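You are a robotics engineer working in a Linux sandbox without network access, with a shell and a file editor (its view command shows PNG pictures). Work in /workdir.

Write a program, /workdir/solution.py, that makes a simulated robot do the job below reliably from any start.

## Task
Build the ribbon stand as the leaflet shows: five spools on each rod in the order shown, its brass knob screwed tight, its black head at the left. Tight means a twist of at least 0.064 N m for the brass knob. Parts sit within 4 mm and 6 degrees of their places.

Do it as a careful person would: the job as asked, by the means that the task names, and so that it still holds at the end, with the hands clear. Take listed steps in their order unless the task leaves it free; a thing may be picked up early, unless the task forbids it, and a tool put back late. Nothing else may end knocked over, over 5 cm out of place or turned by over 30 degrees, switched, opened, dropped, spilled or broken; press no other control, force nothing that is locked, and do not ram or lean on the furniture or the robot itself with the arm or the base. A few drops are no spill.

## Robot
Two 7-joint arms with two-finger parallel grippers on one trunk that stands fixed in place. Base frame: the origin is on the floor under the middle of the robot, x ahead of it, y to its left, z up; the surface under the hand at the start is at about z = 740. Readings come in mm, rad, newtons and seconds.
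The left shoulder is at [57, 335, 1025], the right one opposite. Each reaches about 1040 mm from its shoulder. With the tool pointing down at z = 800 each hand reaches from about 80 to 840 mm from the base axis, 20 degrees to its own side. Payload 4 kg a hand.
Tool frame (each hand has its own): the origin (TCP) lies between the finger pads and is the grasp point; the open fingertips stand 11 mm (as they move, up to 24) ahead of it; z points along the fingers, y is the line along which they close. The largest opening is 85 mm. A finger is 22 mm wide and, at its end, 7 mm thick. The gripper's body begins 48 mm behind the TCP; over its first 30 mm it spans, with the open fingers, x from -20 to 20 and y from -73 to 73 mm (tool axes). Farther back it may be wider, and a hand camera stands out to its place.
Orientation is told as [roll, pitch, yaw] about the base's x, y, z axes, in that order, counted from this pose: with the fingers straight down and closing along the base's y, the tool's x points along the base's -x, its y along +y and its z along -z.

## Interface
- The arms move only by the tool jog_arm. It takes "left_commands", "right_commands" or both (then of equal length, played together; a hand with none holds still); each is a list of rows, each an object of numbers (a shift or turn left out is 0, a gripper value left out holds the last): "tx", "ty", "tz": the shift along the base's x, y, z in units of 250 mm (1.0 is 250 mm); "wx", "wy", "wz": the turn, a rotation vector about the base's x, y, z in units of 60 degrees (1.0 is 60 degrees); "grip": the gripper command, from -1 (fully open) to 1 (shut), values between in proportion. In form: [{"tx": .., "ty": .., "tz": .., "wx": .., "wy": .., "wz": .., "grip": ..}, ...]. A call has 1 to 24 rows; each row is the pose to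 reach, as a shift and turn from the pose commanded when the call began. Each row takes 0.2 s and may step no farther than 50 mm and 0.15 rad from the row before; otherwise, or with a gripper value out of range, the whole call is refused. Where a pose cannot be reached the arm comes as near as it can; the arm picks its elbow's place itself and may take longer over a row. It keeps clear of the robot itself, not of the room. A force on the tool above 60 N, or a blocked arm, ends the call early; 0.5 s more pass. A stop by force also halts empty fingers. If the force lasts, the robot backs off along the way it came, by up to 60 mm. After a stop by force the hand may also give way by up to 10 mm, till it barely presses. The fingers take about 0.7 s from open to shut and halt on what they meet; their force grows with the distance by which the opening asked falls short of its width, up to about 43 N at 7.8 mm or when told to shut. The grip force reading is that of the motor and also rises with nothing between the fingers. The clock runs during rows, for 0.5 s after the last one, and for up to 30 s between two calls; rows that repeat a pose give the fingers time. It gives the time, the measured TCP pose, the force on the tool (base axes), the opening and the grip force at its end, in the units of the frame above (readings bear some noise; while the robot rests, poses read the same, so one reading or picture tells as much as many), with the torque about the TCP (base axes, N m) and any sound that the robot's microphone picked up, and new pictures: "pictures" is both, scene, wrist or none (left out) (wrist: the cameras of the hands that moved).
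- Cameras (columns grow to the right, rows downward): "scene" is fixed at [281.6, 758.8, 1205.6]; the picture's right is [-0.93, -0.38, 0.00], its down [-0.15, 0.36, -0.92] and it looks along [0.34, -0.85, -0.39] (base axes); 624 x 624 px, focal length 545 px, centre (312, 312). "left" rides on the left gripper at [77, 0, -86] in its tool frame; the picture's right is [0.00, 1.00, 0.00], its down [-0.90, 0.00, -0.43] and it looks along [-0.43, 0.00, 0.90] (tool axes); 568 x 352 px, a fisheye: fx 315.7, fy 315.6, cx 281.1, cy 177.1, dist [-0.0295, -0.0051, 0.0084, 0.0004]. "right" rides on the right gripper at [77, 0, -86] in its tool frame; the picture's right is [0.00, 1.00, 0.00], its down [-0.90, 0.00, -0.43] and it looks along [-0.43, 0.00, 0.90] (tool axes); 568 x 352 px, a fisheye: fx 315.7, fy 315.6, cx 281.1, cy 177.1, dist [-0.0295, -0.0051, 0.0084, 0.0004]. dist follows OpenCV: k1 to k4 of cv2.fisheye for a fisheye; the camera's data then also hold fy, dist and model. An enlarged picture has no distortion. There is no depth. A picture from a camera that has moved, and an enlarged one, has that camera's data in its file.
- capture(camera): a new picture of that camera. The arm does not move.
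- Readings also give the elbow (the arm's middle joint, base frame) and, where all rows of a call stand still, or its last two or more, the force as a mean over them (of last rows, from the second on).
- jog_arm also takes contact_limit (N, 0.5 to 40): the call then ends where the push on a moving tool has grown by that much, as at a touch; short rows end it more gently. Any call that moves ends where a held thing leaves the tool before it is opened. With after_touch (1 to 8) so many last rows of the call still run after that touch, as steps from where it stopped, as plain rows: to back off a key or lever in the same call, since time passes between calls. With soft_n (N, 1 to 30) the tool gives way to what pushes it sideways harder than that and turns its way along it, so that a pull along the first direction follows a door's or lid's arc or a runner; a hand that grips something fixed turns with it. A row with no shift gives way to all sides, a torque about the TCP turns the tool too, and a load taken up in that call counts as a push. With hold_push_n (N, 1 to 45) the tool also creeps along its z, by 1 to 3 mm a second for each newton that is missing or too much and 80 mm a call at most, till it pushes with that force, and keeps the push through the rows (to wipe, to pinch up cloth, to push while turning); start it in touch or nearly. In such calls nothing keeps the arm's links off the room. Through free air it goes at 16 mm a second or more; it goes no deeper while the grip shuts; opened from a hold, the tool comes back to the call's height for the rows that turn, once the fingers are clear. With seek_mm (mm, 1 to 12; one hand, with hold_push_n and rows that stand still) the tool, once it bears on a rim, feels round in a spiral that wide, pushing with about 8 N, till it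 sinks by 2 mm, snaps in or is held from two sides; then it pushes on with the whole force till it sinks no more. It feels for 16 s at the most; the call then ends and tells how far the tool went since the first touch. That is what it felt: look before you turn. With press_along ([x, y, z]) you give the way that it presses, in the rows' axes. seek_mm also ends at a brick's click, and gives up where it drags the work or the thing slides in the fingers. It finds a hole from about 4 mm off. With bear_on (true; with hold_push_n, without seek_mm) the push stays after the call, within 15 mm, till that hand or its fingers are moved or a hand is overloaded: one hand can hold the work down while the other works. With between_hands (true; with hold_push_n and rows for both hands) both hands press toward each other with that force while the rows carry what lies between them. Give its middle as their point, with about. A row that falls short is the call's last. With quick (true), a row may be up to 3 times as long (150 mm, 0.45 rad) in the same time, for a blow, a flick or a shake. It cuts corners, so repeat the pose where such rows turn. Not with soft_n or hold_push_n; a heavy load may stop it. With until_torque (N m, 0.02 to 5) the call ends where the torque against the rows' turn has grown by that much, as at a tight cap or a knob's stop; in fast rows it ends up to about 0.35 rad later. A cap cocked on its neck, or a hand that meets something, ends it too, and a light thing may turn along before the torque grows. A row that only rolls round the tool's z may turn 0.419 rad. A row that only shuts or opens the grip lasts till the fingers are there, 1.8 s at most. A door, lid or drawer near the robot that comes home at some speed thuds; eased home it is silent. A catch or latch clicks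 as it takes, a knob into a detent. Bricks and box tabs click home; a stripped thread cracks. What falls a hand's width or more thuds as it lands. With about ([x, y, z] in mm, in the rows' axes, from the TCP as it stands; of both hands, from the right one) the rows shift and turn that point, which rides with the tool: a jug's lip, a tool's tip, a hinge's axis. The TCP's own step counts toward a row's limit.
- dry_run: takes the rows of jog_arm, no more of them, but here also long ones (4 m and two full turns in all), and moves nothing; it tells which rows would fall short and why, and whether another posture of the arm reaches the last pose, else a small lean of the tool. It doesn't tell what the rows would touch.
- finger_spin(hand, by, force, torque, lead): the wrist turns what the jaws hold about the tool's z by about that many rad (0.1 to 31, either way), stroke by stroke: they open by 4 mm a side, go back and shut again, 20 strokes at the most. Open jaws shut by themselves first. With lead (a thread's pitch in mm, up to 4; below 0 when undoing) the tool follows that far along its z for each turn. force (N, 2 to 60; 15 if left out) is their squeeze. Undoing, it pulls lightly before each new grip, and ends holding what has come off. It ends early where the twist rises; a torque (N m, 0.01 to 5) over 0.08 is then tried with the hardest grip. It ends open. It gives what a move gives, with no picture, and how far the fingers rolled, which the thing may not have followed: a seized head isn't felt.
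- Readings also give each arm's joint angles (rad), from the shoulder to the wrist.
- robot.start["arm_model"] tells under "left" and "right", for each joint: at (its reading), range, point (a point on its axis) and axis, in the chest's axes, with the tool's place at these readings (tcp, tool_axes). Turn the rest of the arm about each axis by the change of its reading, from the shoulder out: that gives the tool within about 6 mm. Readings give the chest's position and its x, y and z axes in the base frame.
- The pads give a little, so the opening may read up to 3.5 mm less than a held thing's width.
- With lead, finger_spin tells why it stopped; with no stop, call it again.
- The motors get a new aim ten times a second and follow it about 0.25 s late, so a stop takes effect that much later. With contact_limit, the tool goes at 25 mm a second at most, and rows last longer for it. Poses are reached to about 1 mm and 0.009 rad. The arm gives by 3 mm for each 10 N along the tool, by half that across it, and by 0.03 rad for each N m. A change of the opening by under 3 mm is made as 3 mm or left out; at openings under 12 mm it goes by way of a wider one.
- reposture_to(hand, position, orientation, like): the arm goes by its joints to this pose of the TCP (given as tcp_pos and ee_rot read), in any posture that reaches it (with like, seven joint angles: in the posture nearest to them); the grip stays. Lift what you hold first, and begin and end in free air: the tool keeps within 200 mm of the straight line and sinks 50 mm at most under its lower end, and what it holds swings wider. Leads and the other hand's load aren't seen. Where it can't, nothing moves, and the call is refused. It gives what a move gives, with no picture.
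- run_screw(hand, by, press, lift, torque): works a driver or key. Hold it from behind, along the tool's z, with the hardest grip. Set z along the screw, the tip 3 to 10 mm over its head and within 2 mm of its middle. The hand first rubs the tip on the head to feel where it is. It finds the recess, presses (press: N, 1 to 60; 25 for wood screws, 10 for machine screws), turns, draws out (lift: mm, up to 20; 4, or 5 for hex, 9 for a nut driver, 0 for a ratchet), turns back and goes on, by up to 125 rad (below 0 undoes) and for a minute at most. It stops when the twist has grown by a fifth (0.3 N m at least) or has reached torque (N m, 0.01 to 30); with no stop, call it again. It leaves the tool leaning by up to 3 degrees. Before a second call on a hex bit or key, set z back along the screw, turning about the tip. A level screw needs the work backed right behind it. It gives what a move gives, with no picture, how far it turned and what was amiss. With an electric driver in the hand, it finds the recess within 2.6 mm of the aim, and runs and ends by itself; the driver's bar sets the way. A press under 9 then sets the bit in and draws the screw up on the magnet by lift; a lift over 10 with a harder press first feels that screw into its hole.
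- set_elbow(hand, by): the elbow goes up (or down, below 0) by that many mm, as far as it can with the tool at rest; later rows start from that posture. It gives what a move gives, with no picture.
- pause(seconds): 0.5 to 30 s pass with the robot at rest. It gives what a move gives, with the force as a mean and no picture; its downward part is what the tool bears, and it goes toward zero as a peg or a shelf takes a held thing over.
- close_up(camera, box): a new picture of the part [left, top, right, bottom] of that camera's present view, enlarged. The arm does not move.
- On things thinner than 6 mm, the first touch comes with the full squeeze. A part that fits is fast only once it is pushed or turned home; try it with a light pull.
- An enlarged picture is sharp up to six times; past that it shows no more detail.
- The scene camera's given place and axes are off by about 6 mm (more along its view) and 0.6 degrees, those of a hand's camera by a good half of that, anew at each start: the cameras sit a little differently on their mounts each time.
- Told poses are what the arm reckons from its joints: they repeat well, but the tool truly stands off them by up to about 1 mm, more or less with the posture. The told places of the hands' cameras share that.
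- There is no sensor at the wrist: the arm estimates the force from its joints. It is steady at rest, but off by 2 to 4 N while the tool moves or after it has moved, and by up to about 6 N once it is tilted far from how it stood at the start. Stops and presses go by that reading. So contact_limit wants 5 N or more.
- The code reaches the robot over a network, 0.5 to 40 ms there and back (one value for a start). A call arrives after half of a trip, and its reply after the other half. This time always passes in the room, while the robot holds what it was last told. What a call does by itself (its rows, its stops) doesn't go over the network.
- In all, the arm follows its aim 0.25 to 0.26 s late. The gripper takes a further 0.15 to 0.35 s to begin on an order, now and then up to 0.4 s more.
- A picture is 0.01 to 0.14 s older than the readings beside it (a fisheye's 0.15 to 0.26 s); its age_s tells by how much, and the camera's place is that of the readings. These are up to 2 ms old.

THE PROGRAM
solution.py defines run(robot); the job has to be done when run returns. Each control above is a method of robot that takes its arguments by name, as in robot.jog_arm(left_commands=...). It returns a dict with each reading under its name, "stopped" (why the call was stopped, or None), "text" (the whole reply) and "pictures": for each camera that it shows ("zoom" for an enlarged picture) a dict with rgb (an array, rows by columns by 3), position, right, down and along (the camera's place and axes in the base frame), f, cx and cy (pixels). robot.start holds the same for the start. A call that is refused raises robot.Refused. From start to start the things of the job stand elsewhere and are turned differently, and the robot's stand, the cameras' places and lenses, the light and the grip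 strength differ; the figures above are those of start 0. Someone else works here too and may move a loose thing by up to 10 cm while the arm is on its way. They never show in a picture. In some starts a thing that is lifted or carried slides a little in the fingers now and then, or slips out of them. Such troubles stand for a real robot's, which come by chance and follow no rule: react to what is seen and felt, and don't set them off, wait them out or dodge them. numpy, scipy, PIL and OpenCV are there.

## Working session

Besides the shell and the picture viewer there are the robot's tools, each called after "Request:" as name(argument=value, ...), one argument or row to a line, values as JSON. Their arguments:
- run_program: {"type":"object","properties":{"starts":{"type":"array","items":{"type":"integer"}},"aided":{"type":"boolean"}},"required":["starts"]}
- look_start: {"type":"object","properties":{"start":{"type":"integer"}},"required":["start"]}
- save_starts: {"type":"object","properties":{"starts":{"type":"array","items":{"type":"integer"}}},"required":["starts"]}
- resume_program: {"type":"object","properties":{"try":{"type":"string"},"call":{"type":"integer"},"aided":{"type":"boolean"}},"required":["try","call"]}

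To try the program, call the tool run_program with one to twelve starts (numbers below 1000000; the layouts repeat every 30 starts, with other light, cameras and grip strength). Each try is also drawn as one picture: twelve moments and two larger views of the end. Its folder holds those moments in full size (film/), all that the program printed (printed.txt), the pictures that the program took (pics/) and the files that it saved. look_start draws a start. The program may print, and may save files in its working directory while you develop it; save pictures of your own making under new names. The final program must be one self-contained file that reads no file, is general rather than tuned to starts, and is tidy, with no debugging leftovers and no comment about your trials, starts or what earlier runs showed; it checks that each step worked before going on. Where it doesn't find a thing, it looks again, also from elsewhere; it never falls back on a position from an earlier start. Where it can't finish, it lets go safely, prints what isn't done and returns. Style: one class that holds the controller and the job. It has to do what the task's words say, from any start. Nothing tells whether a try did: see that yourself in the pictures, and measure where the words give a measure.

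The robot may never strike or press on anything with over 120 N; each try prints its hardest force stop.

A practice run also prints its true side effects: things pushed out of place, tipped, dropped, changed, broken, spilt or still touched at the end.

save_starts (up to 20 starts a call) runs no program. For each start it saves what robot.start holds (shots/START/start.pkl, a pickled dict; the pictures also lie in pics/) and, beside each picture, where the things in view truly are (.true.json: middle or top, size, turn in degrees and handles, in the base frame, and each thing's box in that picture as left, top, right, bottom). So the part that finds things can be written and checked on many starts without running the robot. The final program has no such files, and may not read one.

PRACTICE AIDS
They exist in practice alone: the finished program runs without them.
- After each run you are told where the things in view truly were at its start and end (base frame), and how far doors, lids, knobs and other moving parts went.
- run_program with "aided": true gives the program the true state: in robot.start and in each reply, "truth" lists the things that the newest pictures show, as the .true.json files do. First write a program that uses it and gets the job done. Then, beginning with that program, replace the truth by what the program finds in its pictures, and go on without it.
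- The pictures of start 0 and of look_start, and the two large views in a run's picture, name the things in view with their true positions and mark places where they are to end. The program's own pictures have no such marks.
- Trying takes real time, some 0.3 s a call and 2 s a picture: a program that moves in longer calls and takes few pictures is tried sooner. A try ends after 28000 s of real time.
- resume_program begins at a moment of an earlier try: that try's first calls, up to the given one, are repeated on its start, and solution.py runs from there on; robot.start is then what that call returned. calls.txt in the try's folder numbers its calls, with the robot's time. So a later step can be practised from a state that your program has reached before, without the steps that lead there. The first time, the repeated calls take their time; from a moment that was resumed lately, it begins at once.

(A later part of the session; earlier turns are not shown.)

View /workdir/v/m_054_start24.png

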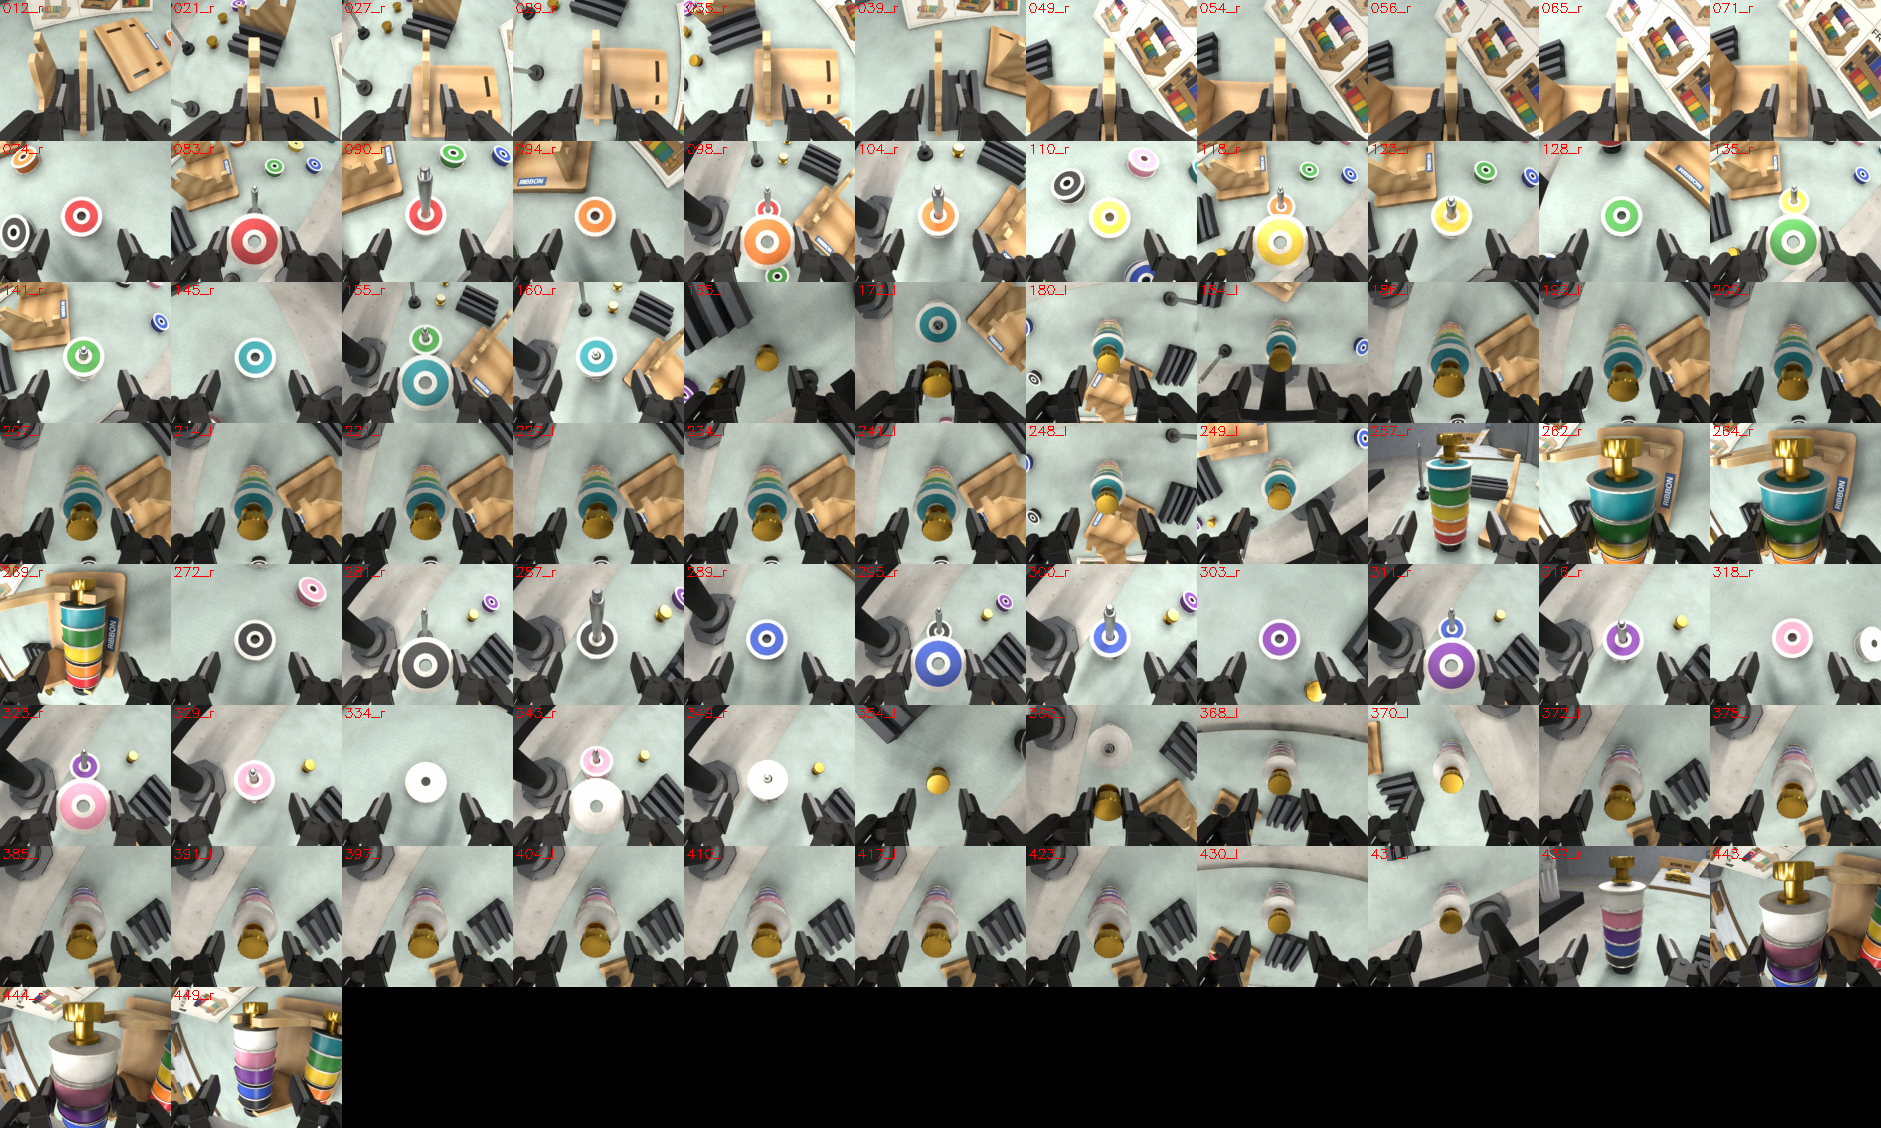

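View /workdir/v/m_054_start212.png

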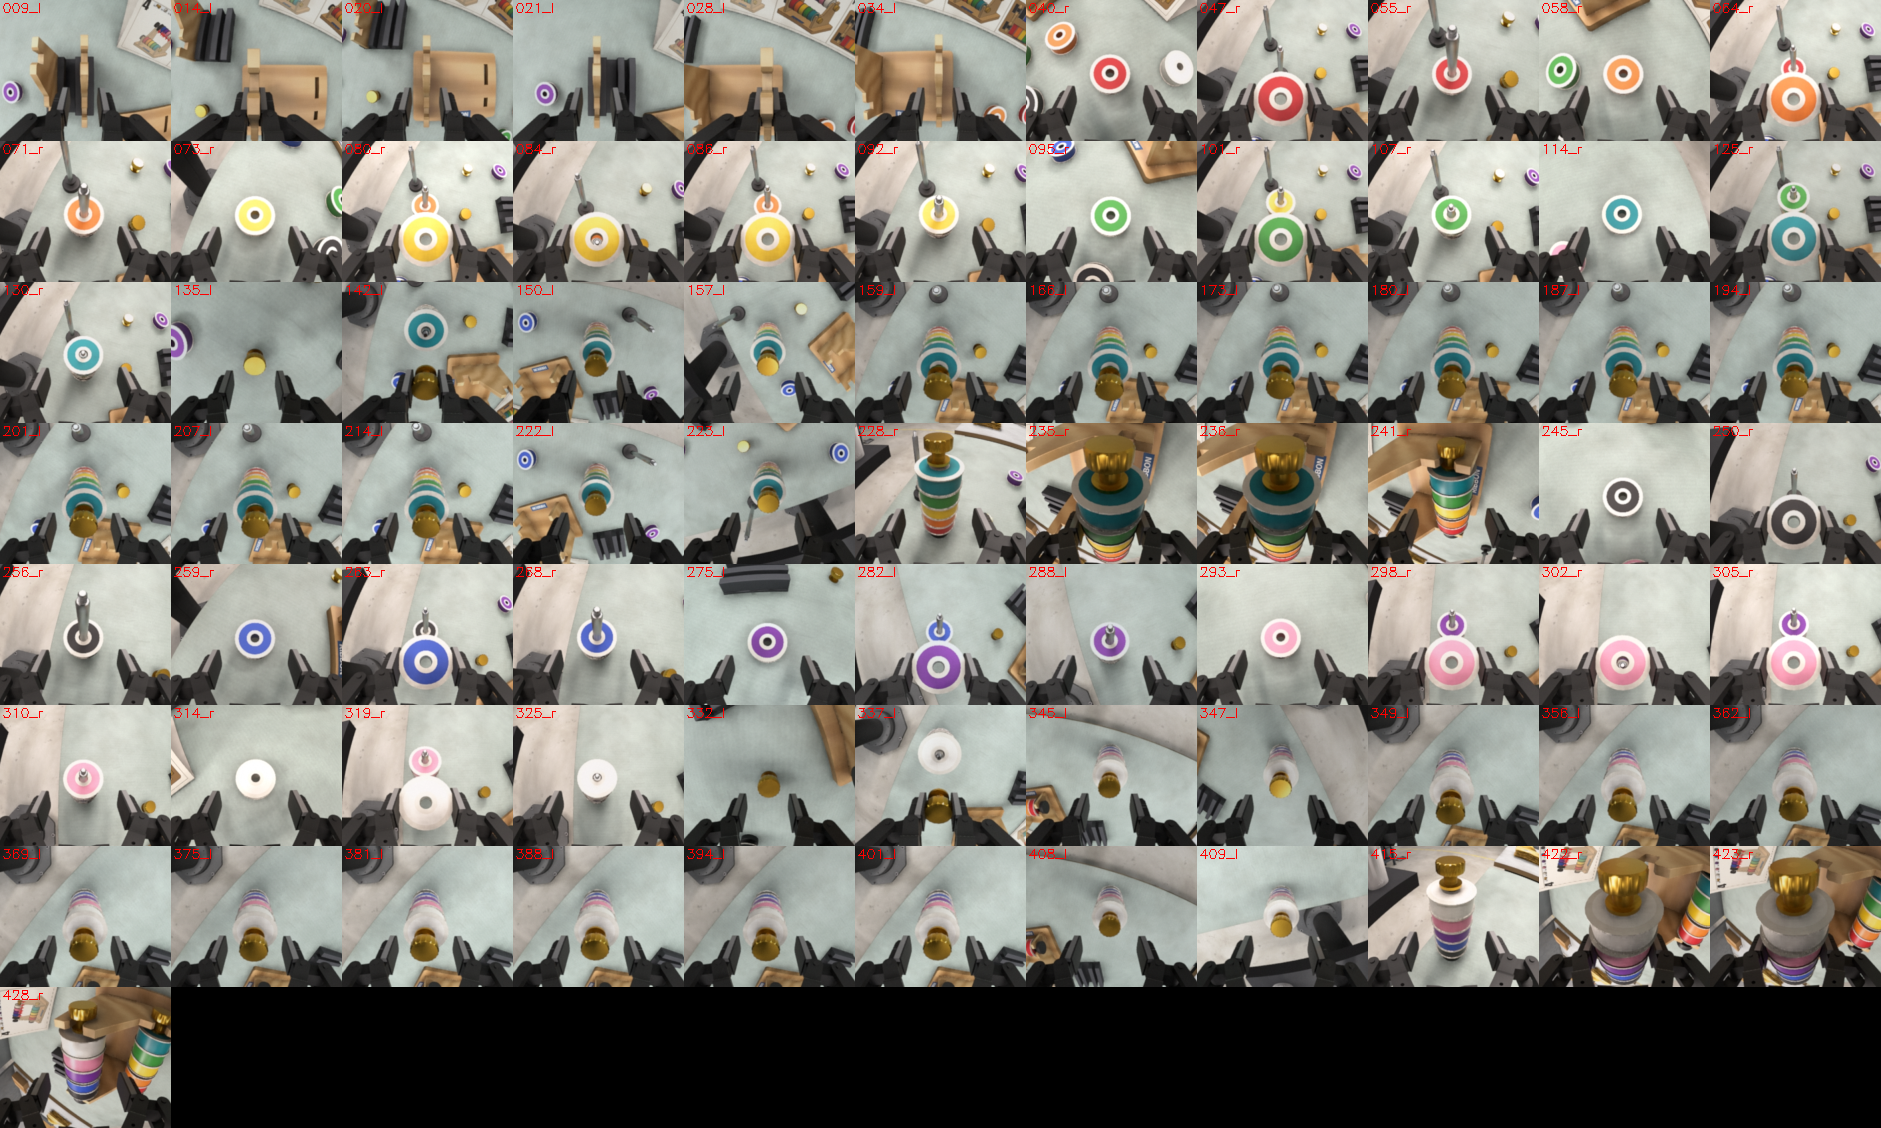

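View /workdir/v/m_054_start23.png

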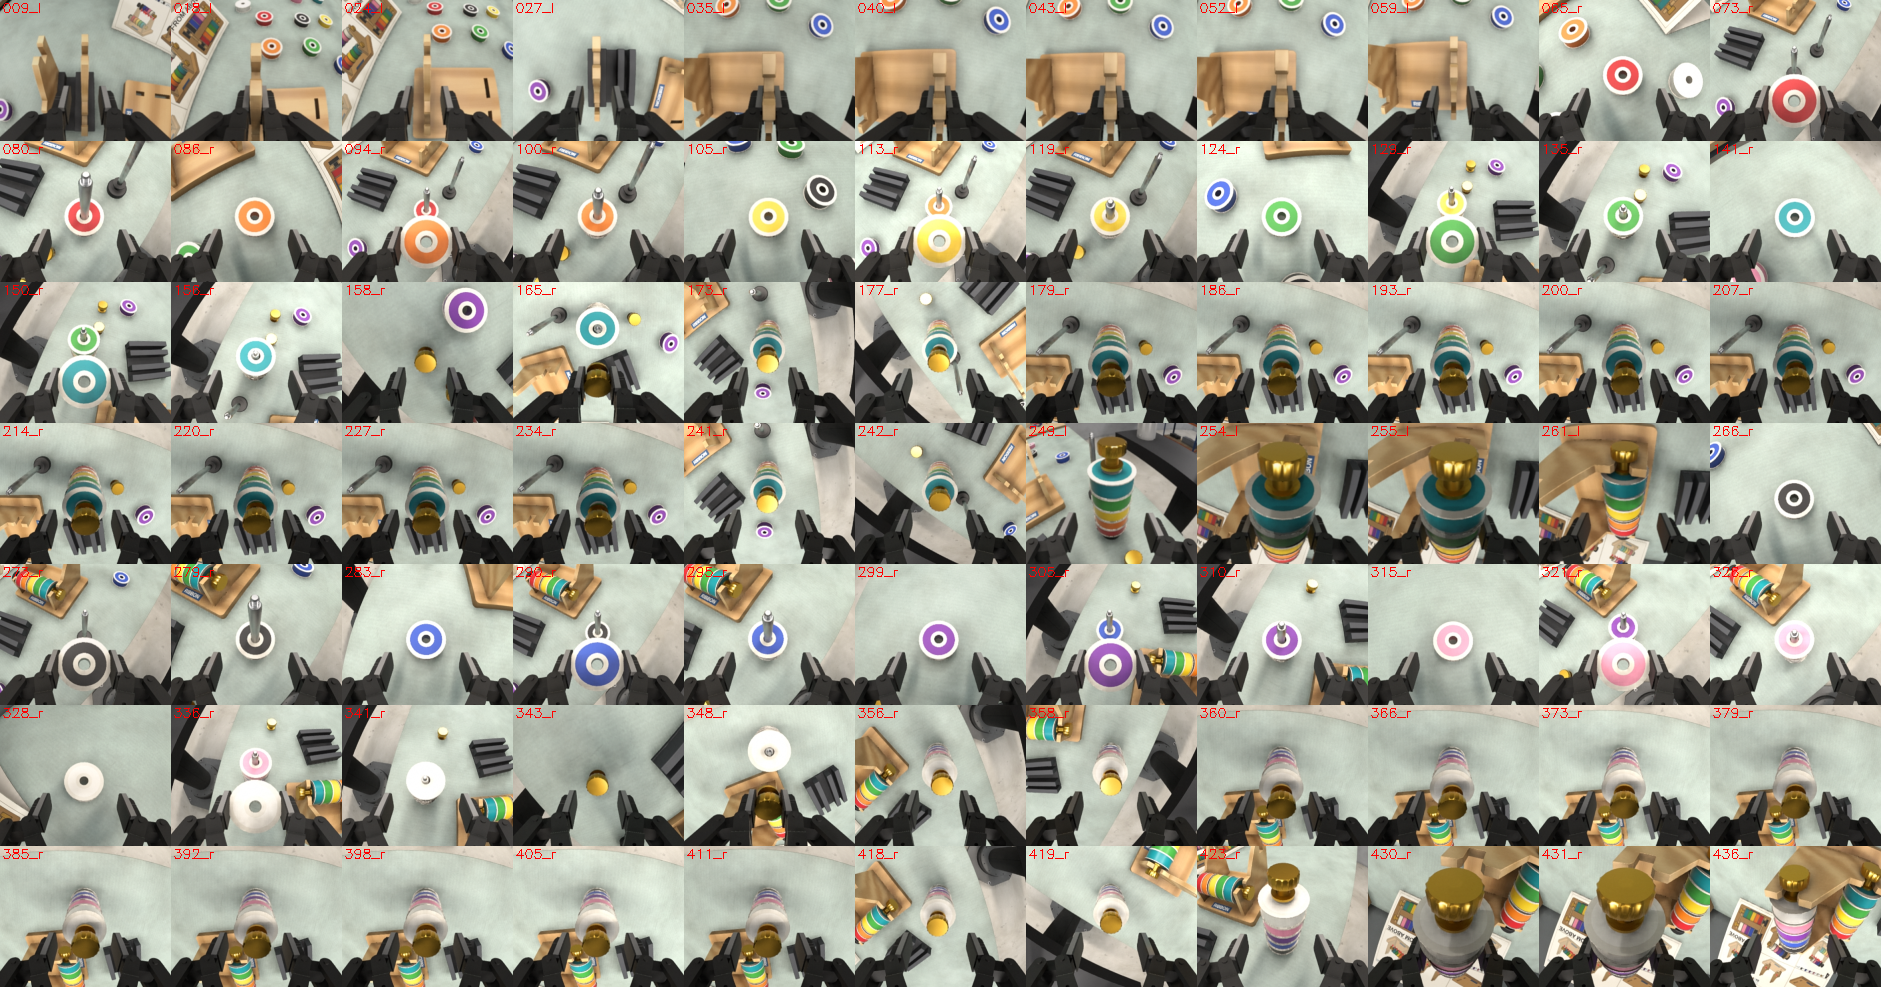

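View /workdir/v/m_054_start25.png

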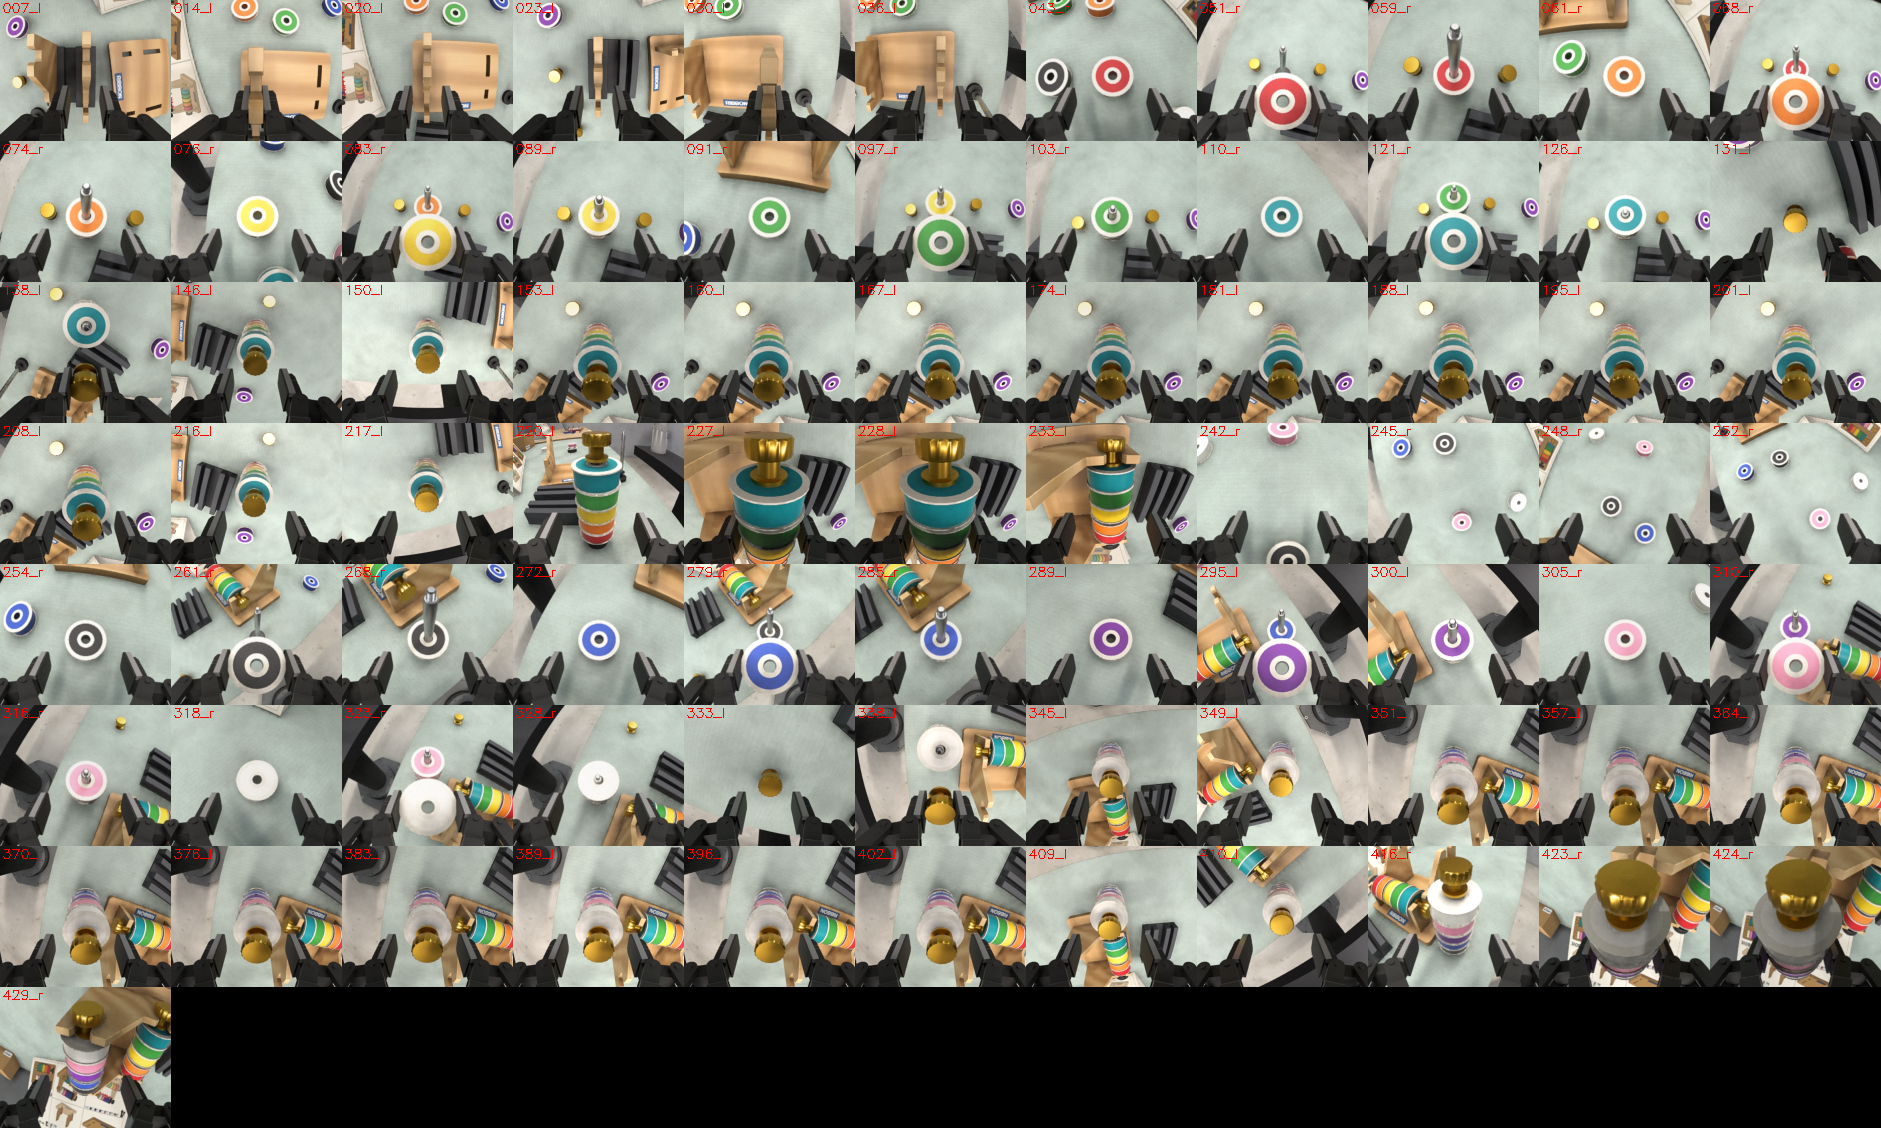

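View /workdir/v/m_054_start26.png

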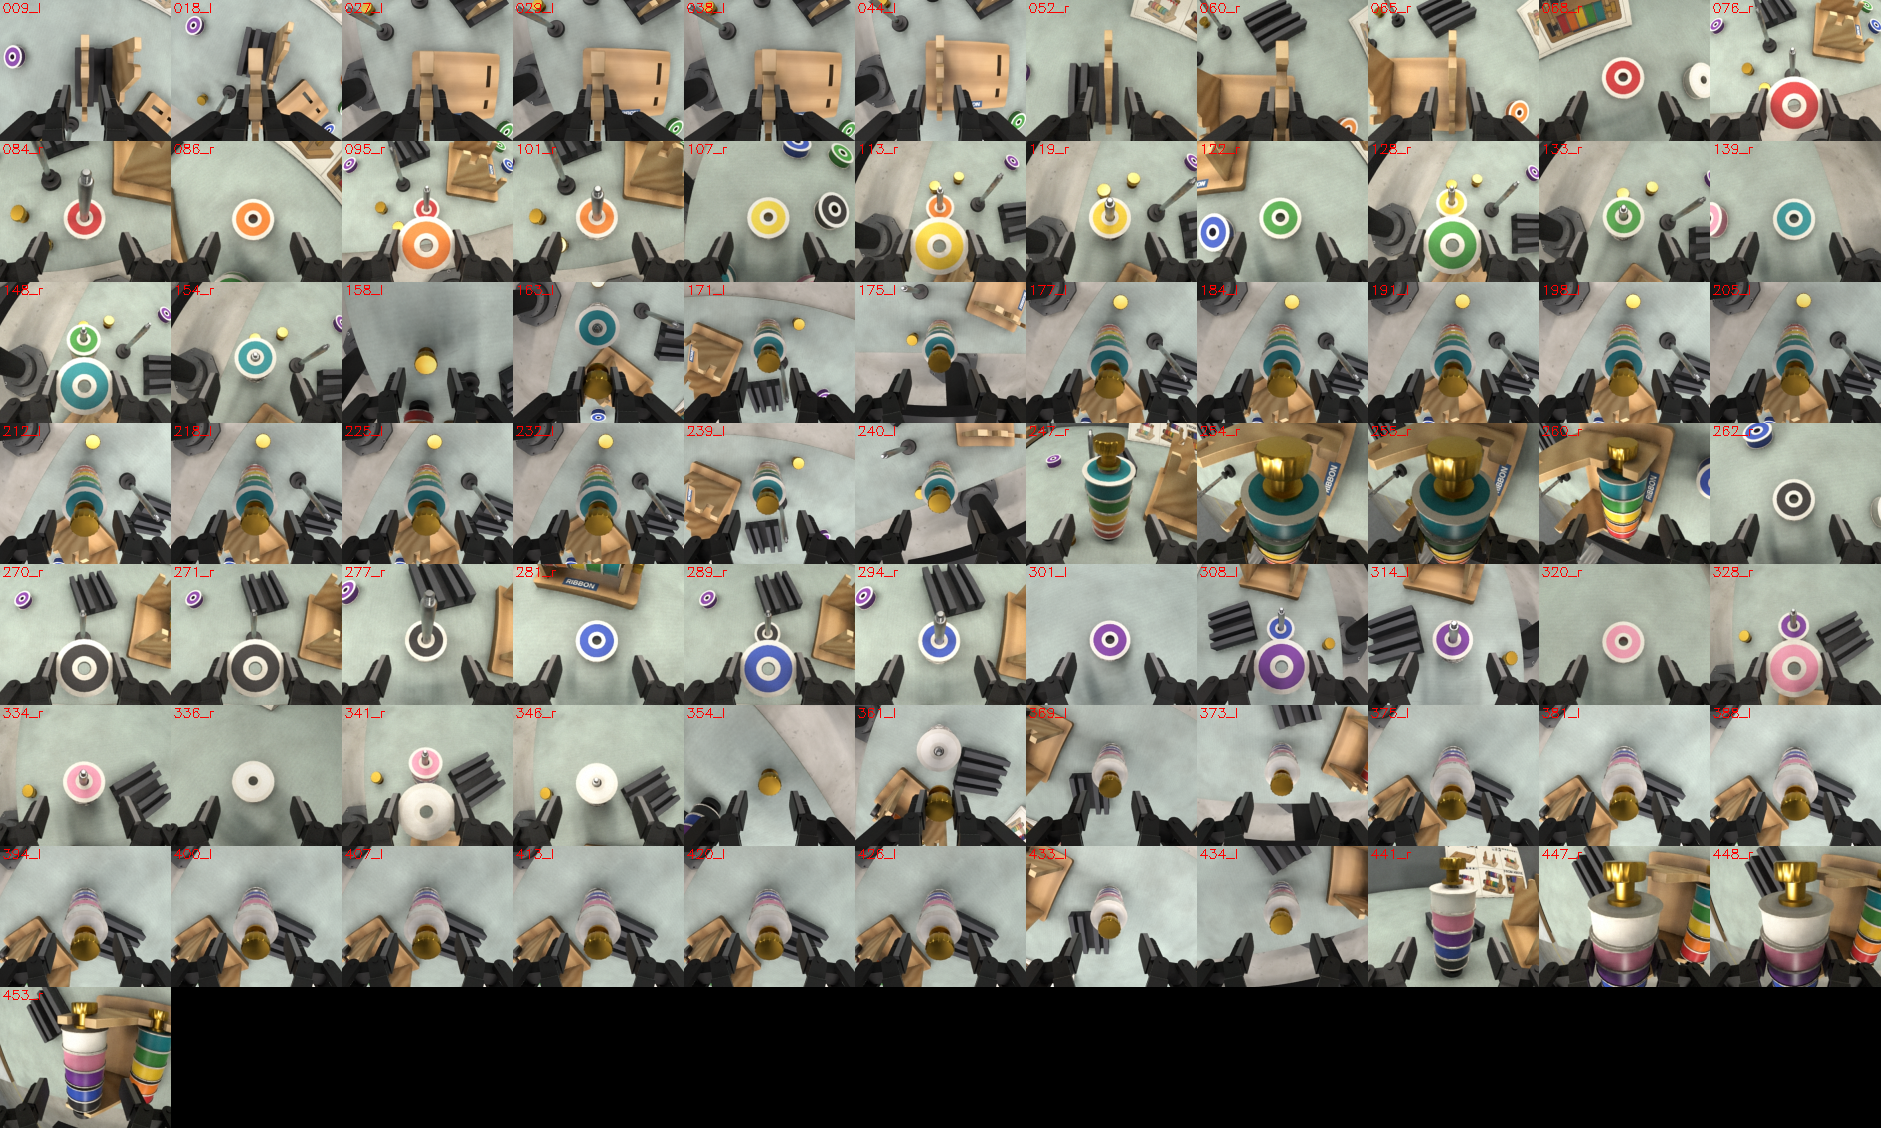

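View /workdir/v/m_054_start27.png

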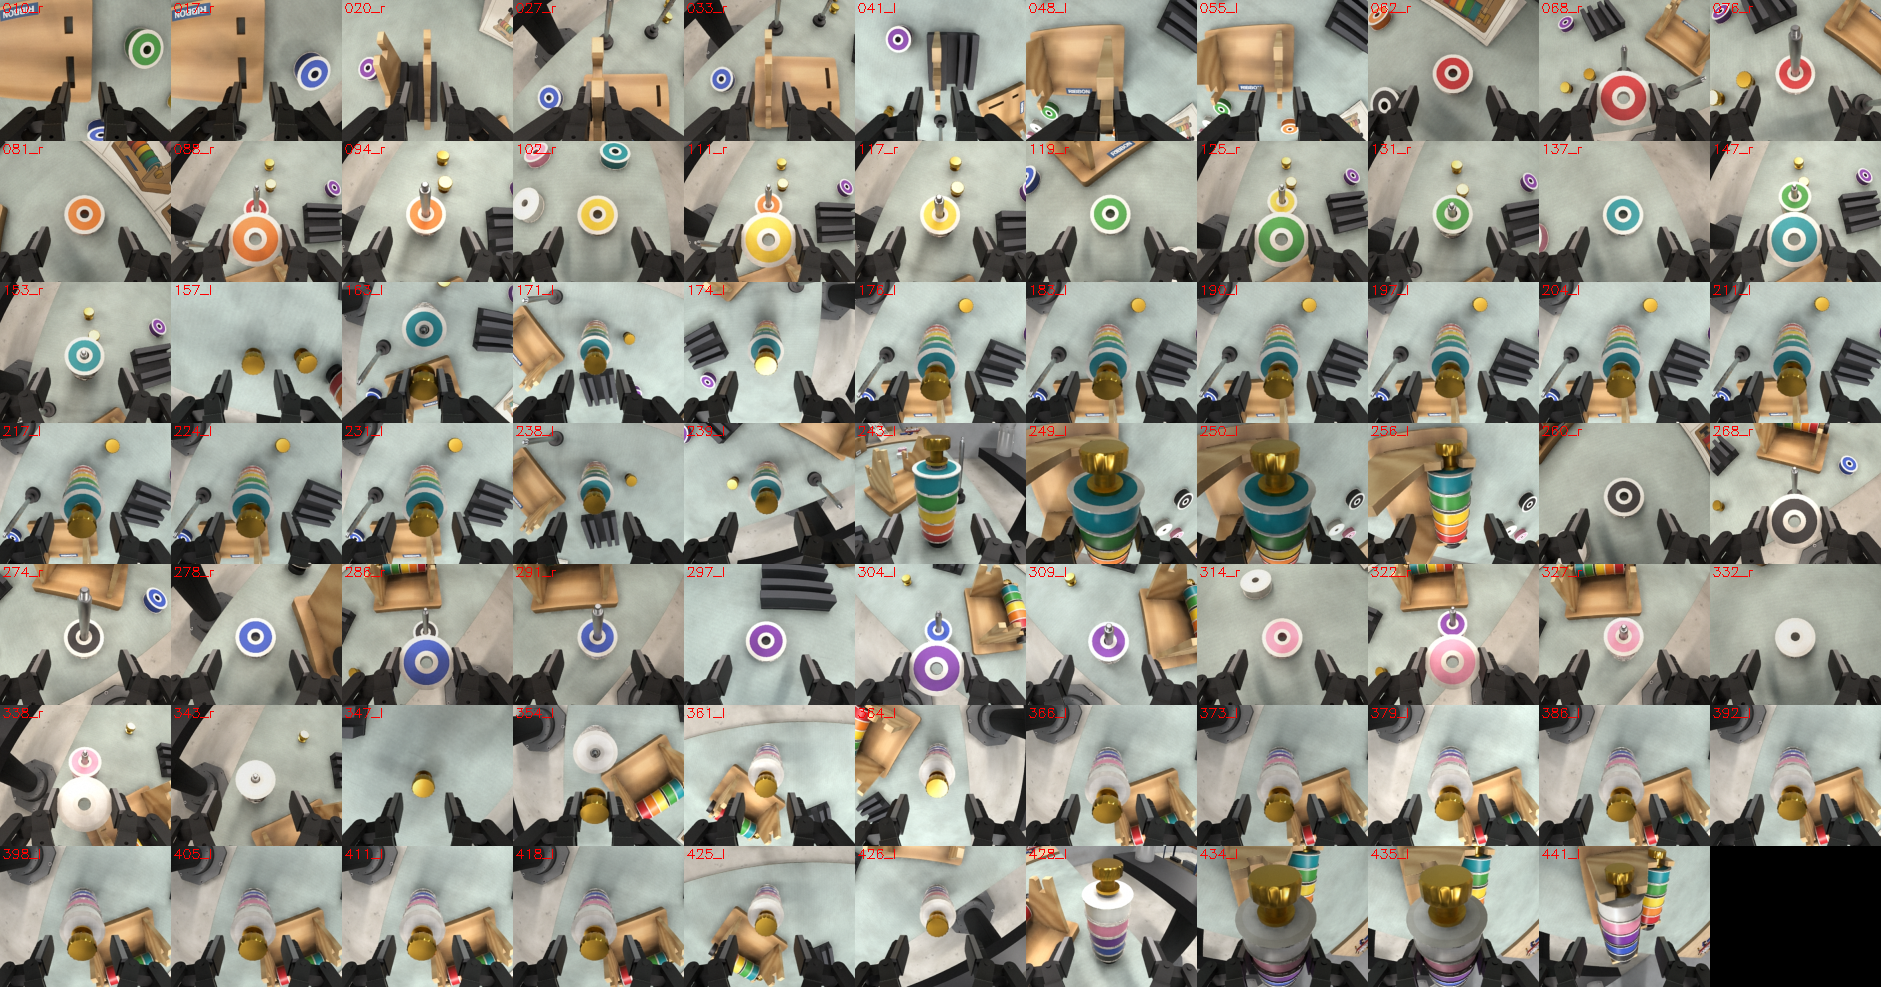

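View /workdir/v/m_054_start28.png

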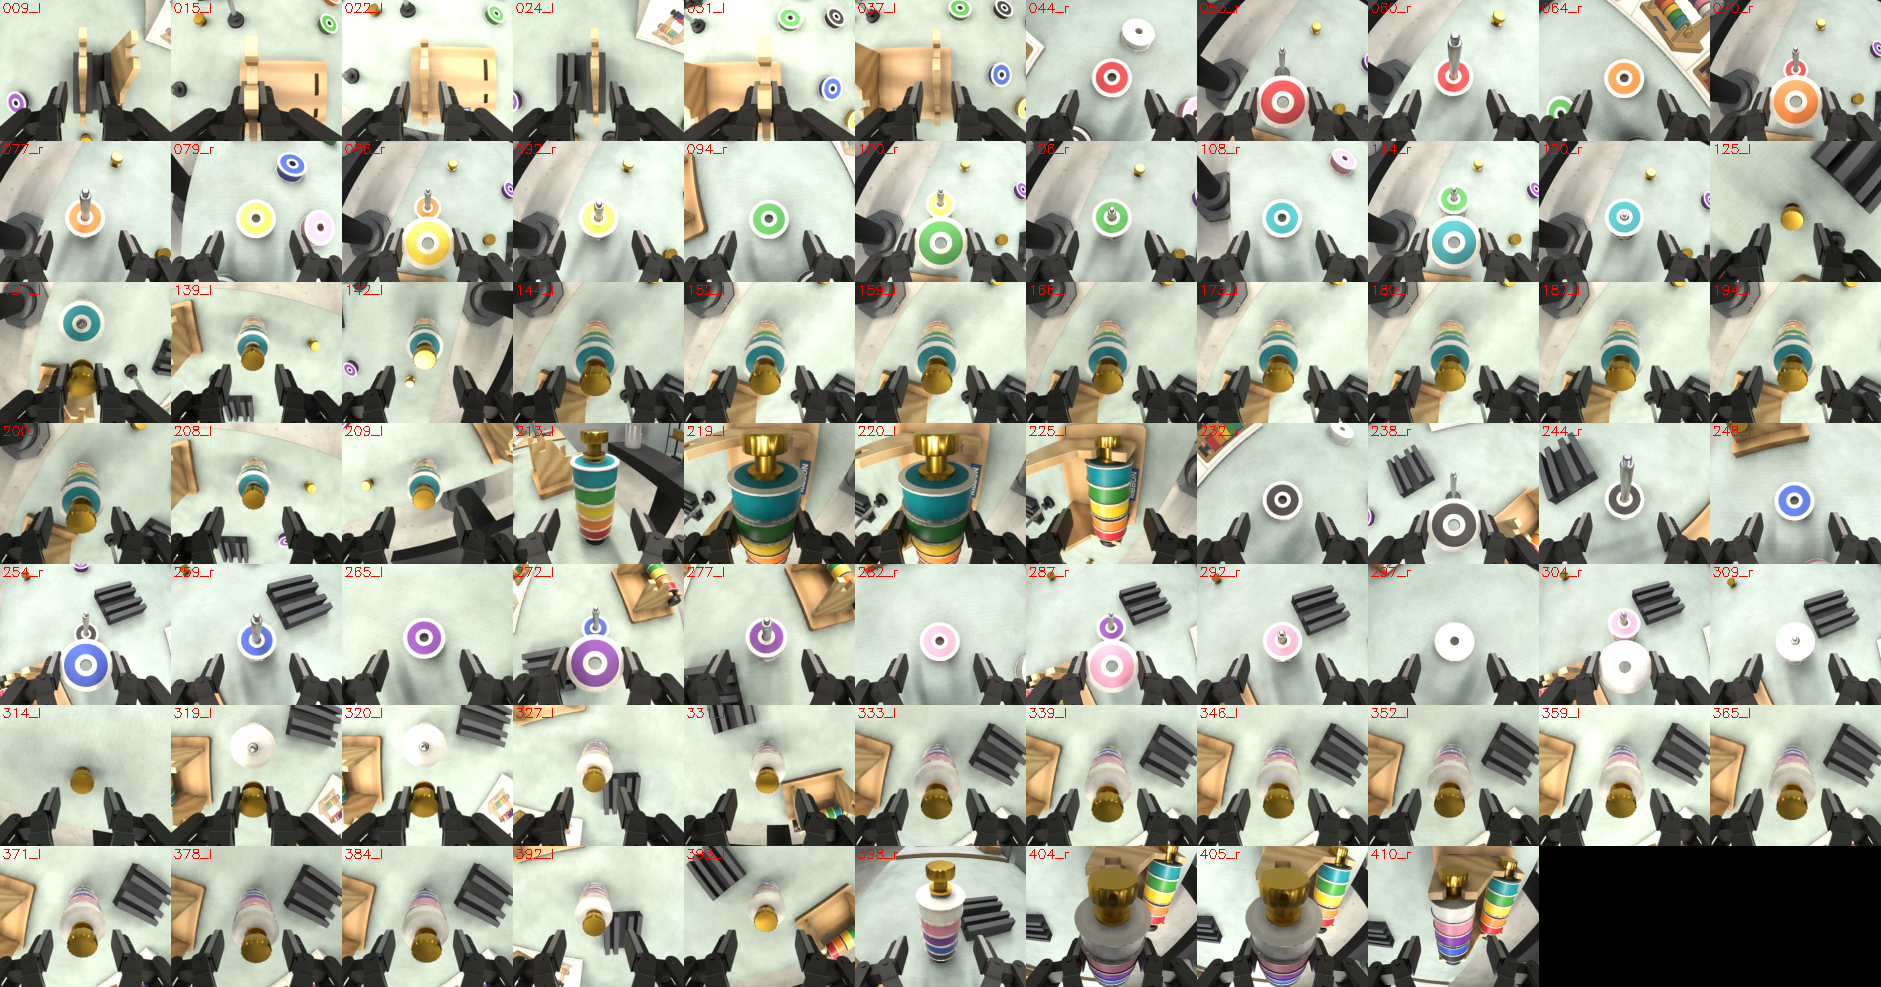

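View /workdir/v/m_054_start29.png

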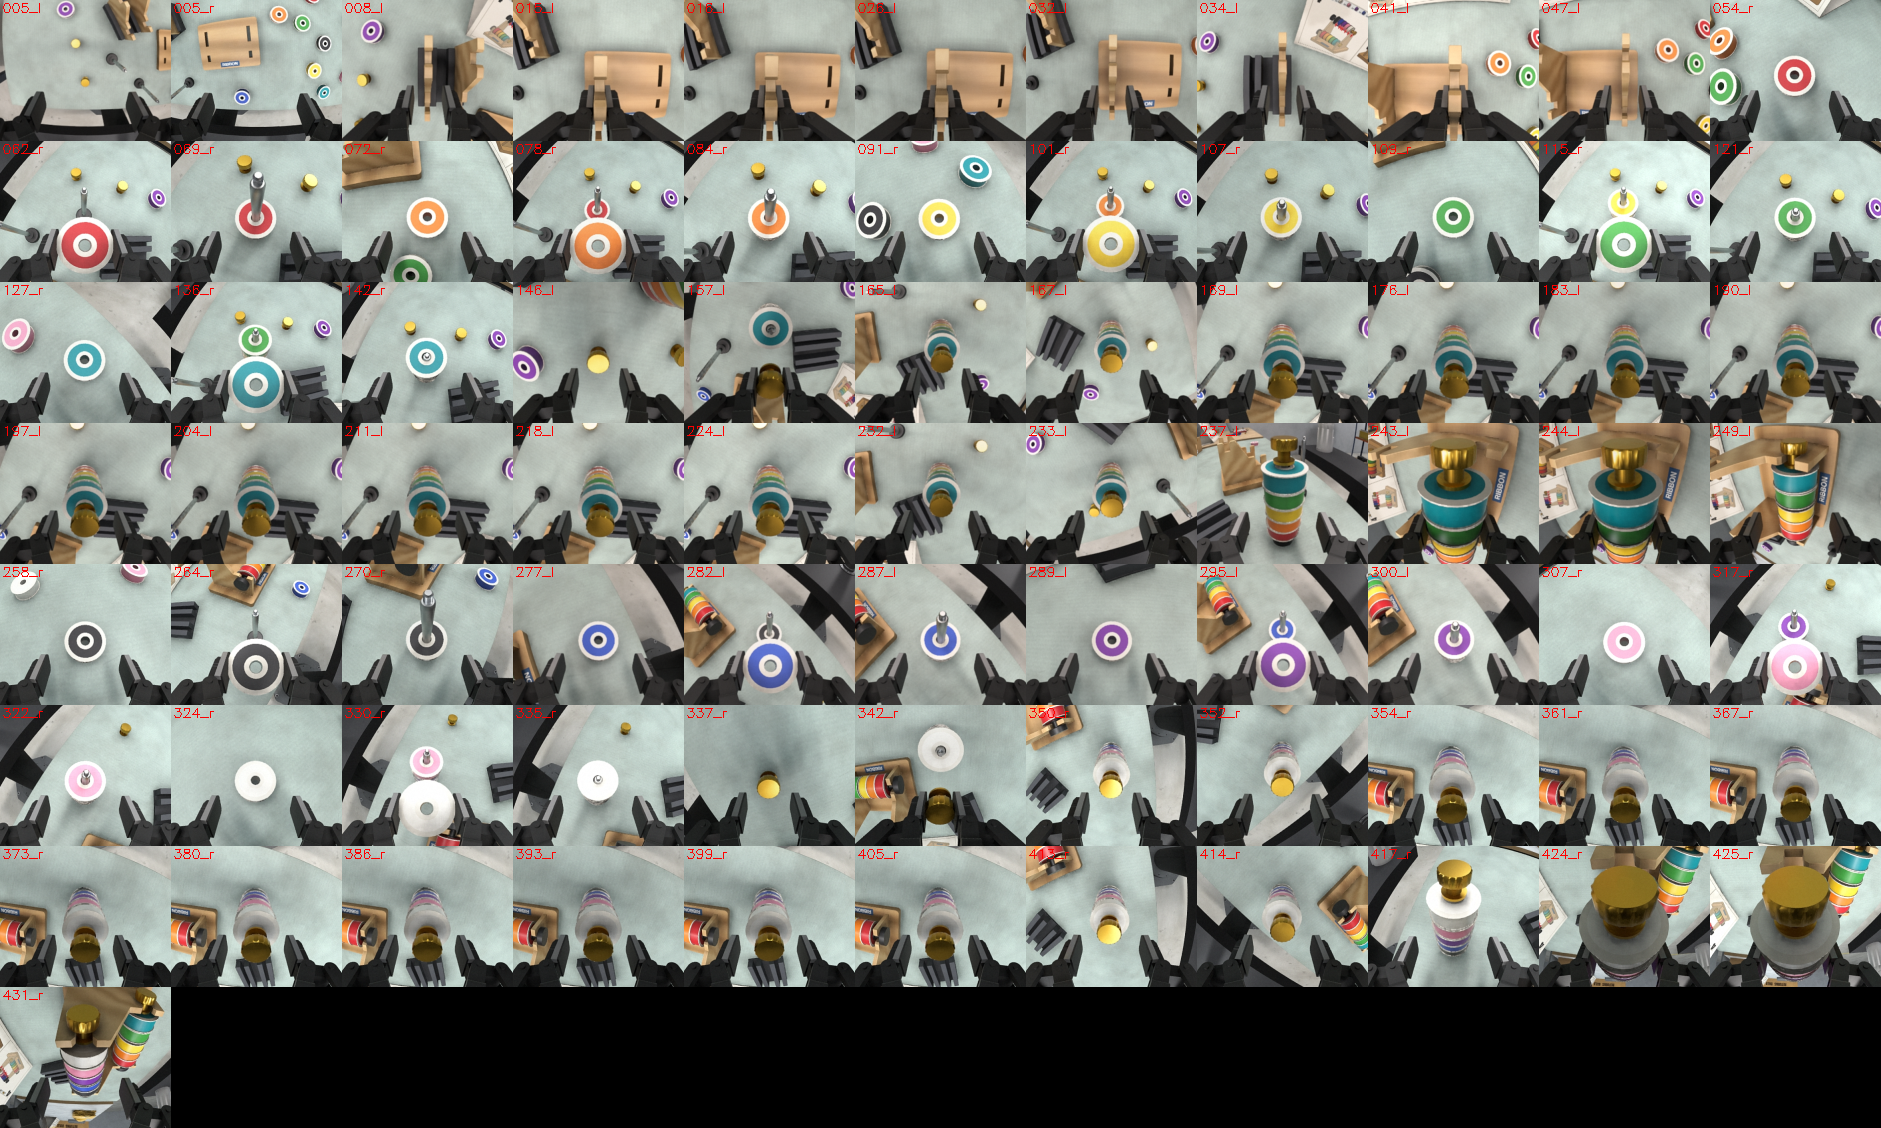

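```bash
cd /workdir && ls; ls -d */ | head -50; ls tries 2>/dev/null | tail -5
```

```text
bg
build.py
cfg.py
cfg_res.py
col0.pkl
col1.pkl
core.py
dev.py
e1.py
e10.py
e11.py
e12.py
e13.py
e14.py
e15.py
e16.py
e17.py
e18.py
e2.py
e3.py
e4.py
e5.py
e6.py
e7.py
e8.py
e9.py
e_tmp.py
ed.py
ev.py
final_v10.py
kin0.py
leaflets.pkl
lg.py
lib0.py
mk.py
mon2.py
mont.py
off.py
pics
plotl.py
pv.py
qs.py
rect.py
res.py
runs
s1.py
shots
shp.py
sl.py
solution.py
src
src_v1
src_v10
src_v2
src_v3
src_v4
src_v5
src_v6
src_v7
src_v8
src_v9
st.py
start0
t.py
t1.py
t10.py
t11.py
t12.py
t13.py
t14.py
t15.py
t16.py
t17.py
t18.py
t19.py
t2.py
t20.py
t21.py
t22.py
t23.py
t24.py
t25.py
t26.py
t27.py
t27.sh
t28.py
t29.py
t3.py
t30.py
t31.py
t32.py
t33.py
t34.py
t35.py
t36.py
t37.py
t38.py
t39.py
t4.py
t40.py
t41.py
t42.py
t43.py
t44.py
t45.py
t46.py
t47.py
t48.py
t49.py
t5.py
t50.py
t51.py
t6.py
t7.py
t8.py
t9.py
truth.py
tv.sh
tw.sh
twin.py
v
bg/
pics/
runs/
shots/
src/
src_v1/
src_v10/
src_v2/
src_v3/
src_v4/
src_v5/
src_v6/
src_v7/
src_v8/
src_v9/
start0/
v/
```

```bash
cd /workdir && grep -n "    def " solution.py | sed -n 1,200p
```

```text
512:    def __init__(self, robot):
531:    def tool(self, hand):
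536:    def joints(self, hand):
539:    def opening(self, hand):
542:    def standing(self):
546:    def solids(self, *left_out):
553:    def view(self, hand):
576:    def camera(self, view):
579:    def project(self, view, points):
588:    def in_frame(view, pixels):
591:    def sample(self, view, points):
601:    def colours(view, pixels):
607:    def visible_edges(self, view, form, T, others):
628:    def combs(self, models, T, frame, steps, reach):
649:    def best_shift(contrast, slope, span):
664:    def fit(self, views, form, T, slack, others=(), frame=None):
699:    def locate(self, views, thing, T, reach=7):
706:    def best(fits):
711:    def candidates(self, views, lie, area, count):
744:    def ribbon(self, views, T):
749:        def colours(view, points):
769:    def shows_hole(self, views, T):
776:    def calibrate(self, views):
797:        def misses(x):
812:    def find_leaflet(self, views):
822:    def lies(thing):
831:    def missing(self):
834:    def lose(self, thing, *guesses):
838:    def fit_fallen(self, views, thing, T):
852:    def sighting(self, views, thing, T, fallen=False, others=()):
865:    def is_new(self, thing, T):
870:    def has_room(self, thing, T):
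877:    def detect(self, views, least=0.0):
899:    def follow(self, ways, opening=None, look=False, **options):
914:    def rows(start, way, opening):
925:    def obey(self, control, **arguments):
940:    def glide(self, goal, pitch=40.0, **options):
944:    def glance(self, goal):
950:    def set_opening(self, opening):
953:    def wrist(self, hand, tools):
956:    def twist(self, hand):
963:    def twist_at(self, hand, tool):
966:    def rolled(self, tool, twist):
970:    def way(self, hand, goal, height):
999:    def load(self):
1003:    def overhang(self):
1006:    def clear_way(self, goal, opening):
1027:    def stride(self, way, opening, look):
1036:    def travel(self, goal, opening=None, look=False):
1051:    def start_afresh(self):
1064:    def park(self):
1068:    def use(self, hand):
1075:    def strain(self, hand, tools):
1086:    def room(tools, points, solids):
1091:    def easiest(self, hand, grip, poses, rise, solids):
1115:    def grips(thing):
1124:    def holds(self, thing, rise, grips):
1132:    def best_plan(self, holds, goal, rise):
1143:    def plan(self, things, goal, rise, grips=None):
1149:    def free_places(self, thing, rests):
1170:    def supposing(thing, T, outlook):
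1177:    def best_move(self, thing, rests, outlook):
1192:    def survey(self, aside):
1205:    def look_round(self):
1216:    def look_at(self, point):
1228:    def review(self, views, least):
1237:    def search(self):
1254:    def known(self, name):
1262:    def confirm(self, thing, view):
1276:    def grip(self, thing, grip):
1287:    def squeeze(self, thing, grip):
1292:    def miss(self, thing, grip, reason):
1298:    def take(self, plan):
1311:    def back_off(self, grip):
1317:    def refit(self, view):
1334:    def present(self, T):
1342:    def lower(self, T, height, force=8):
1351:    def settle(self, T, height, short):
1357:    def insert(self, T):
1364:    def withdraw(self, height, reason):
1370:    def let_go(self, T):
1376:    def set_down(self, T):
1389:    def put_back(self):
1393:    def racked(self, T):
1396:    def shift(self, thing, outlook):
1402:        def standing_up():
1419:    def make_way(self, things, outlook):
1421:        def any_hold():
1430:    def arrange(self, things, outlook):
1441:    def fetch(self, things, whole, seat, rise):
1454:    def hover(self, whole, seat, rise, aside=0):
1464:    def assemble(self, name, whole, seat, bring):
1469:        def seated():
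1487:    def square_up(self, seat):
1497:    def bring_panel(self, panels, base, seat):
1505:    def bring_spool(self, spools, rod, seat):
1513:    def bring_knob(self, knobs, rod, seat):
1538:    def bring_rod(self, rods, base, seat):
1545:    def choose_rod(self, name, notch, colours):
1550:        def outlook(rod):
1563:    def mount_on(self, whole, name, seat, bring):
1566:    def roll(self, tool, twist, **options):
1572:    def wind(self, push):
1579:    def stroke(self, rod, grip):
1591:    def knob_height(self, rod, grip):
1600:    def tighten(self, name):
1618:    def steps(self):
1631:    def attempt(self, step, *arguments):
1641:    def build(self):
1656:    def release(self):
```

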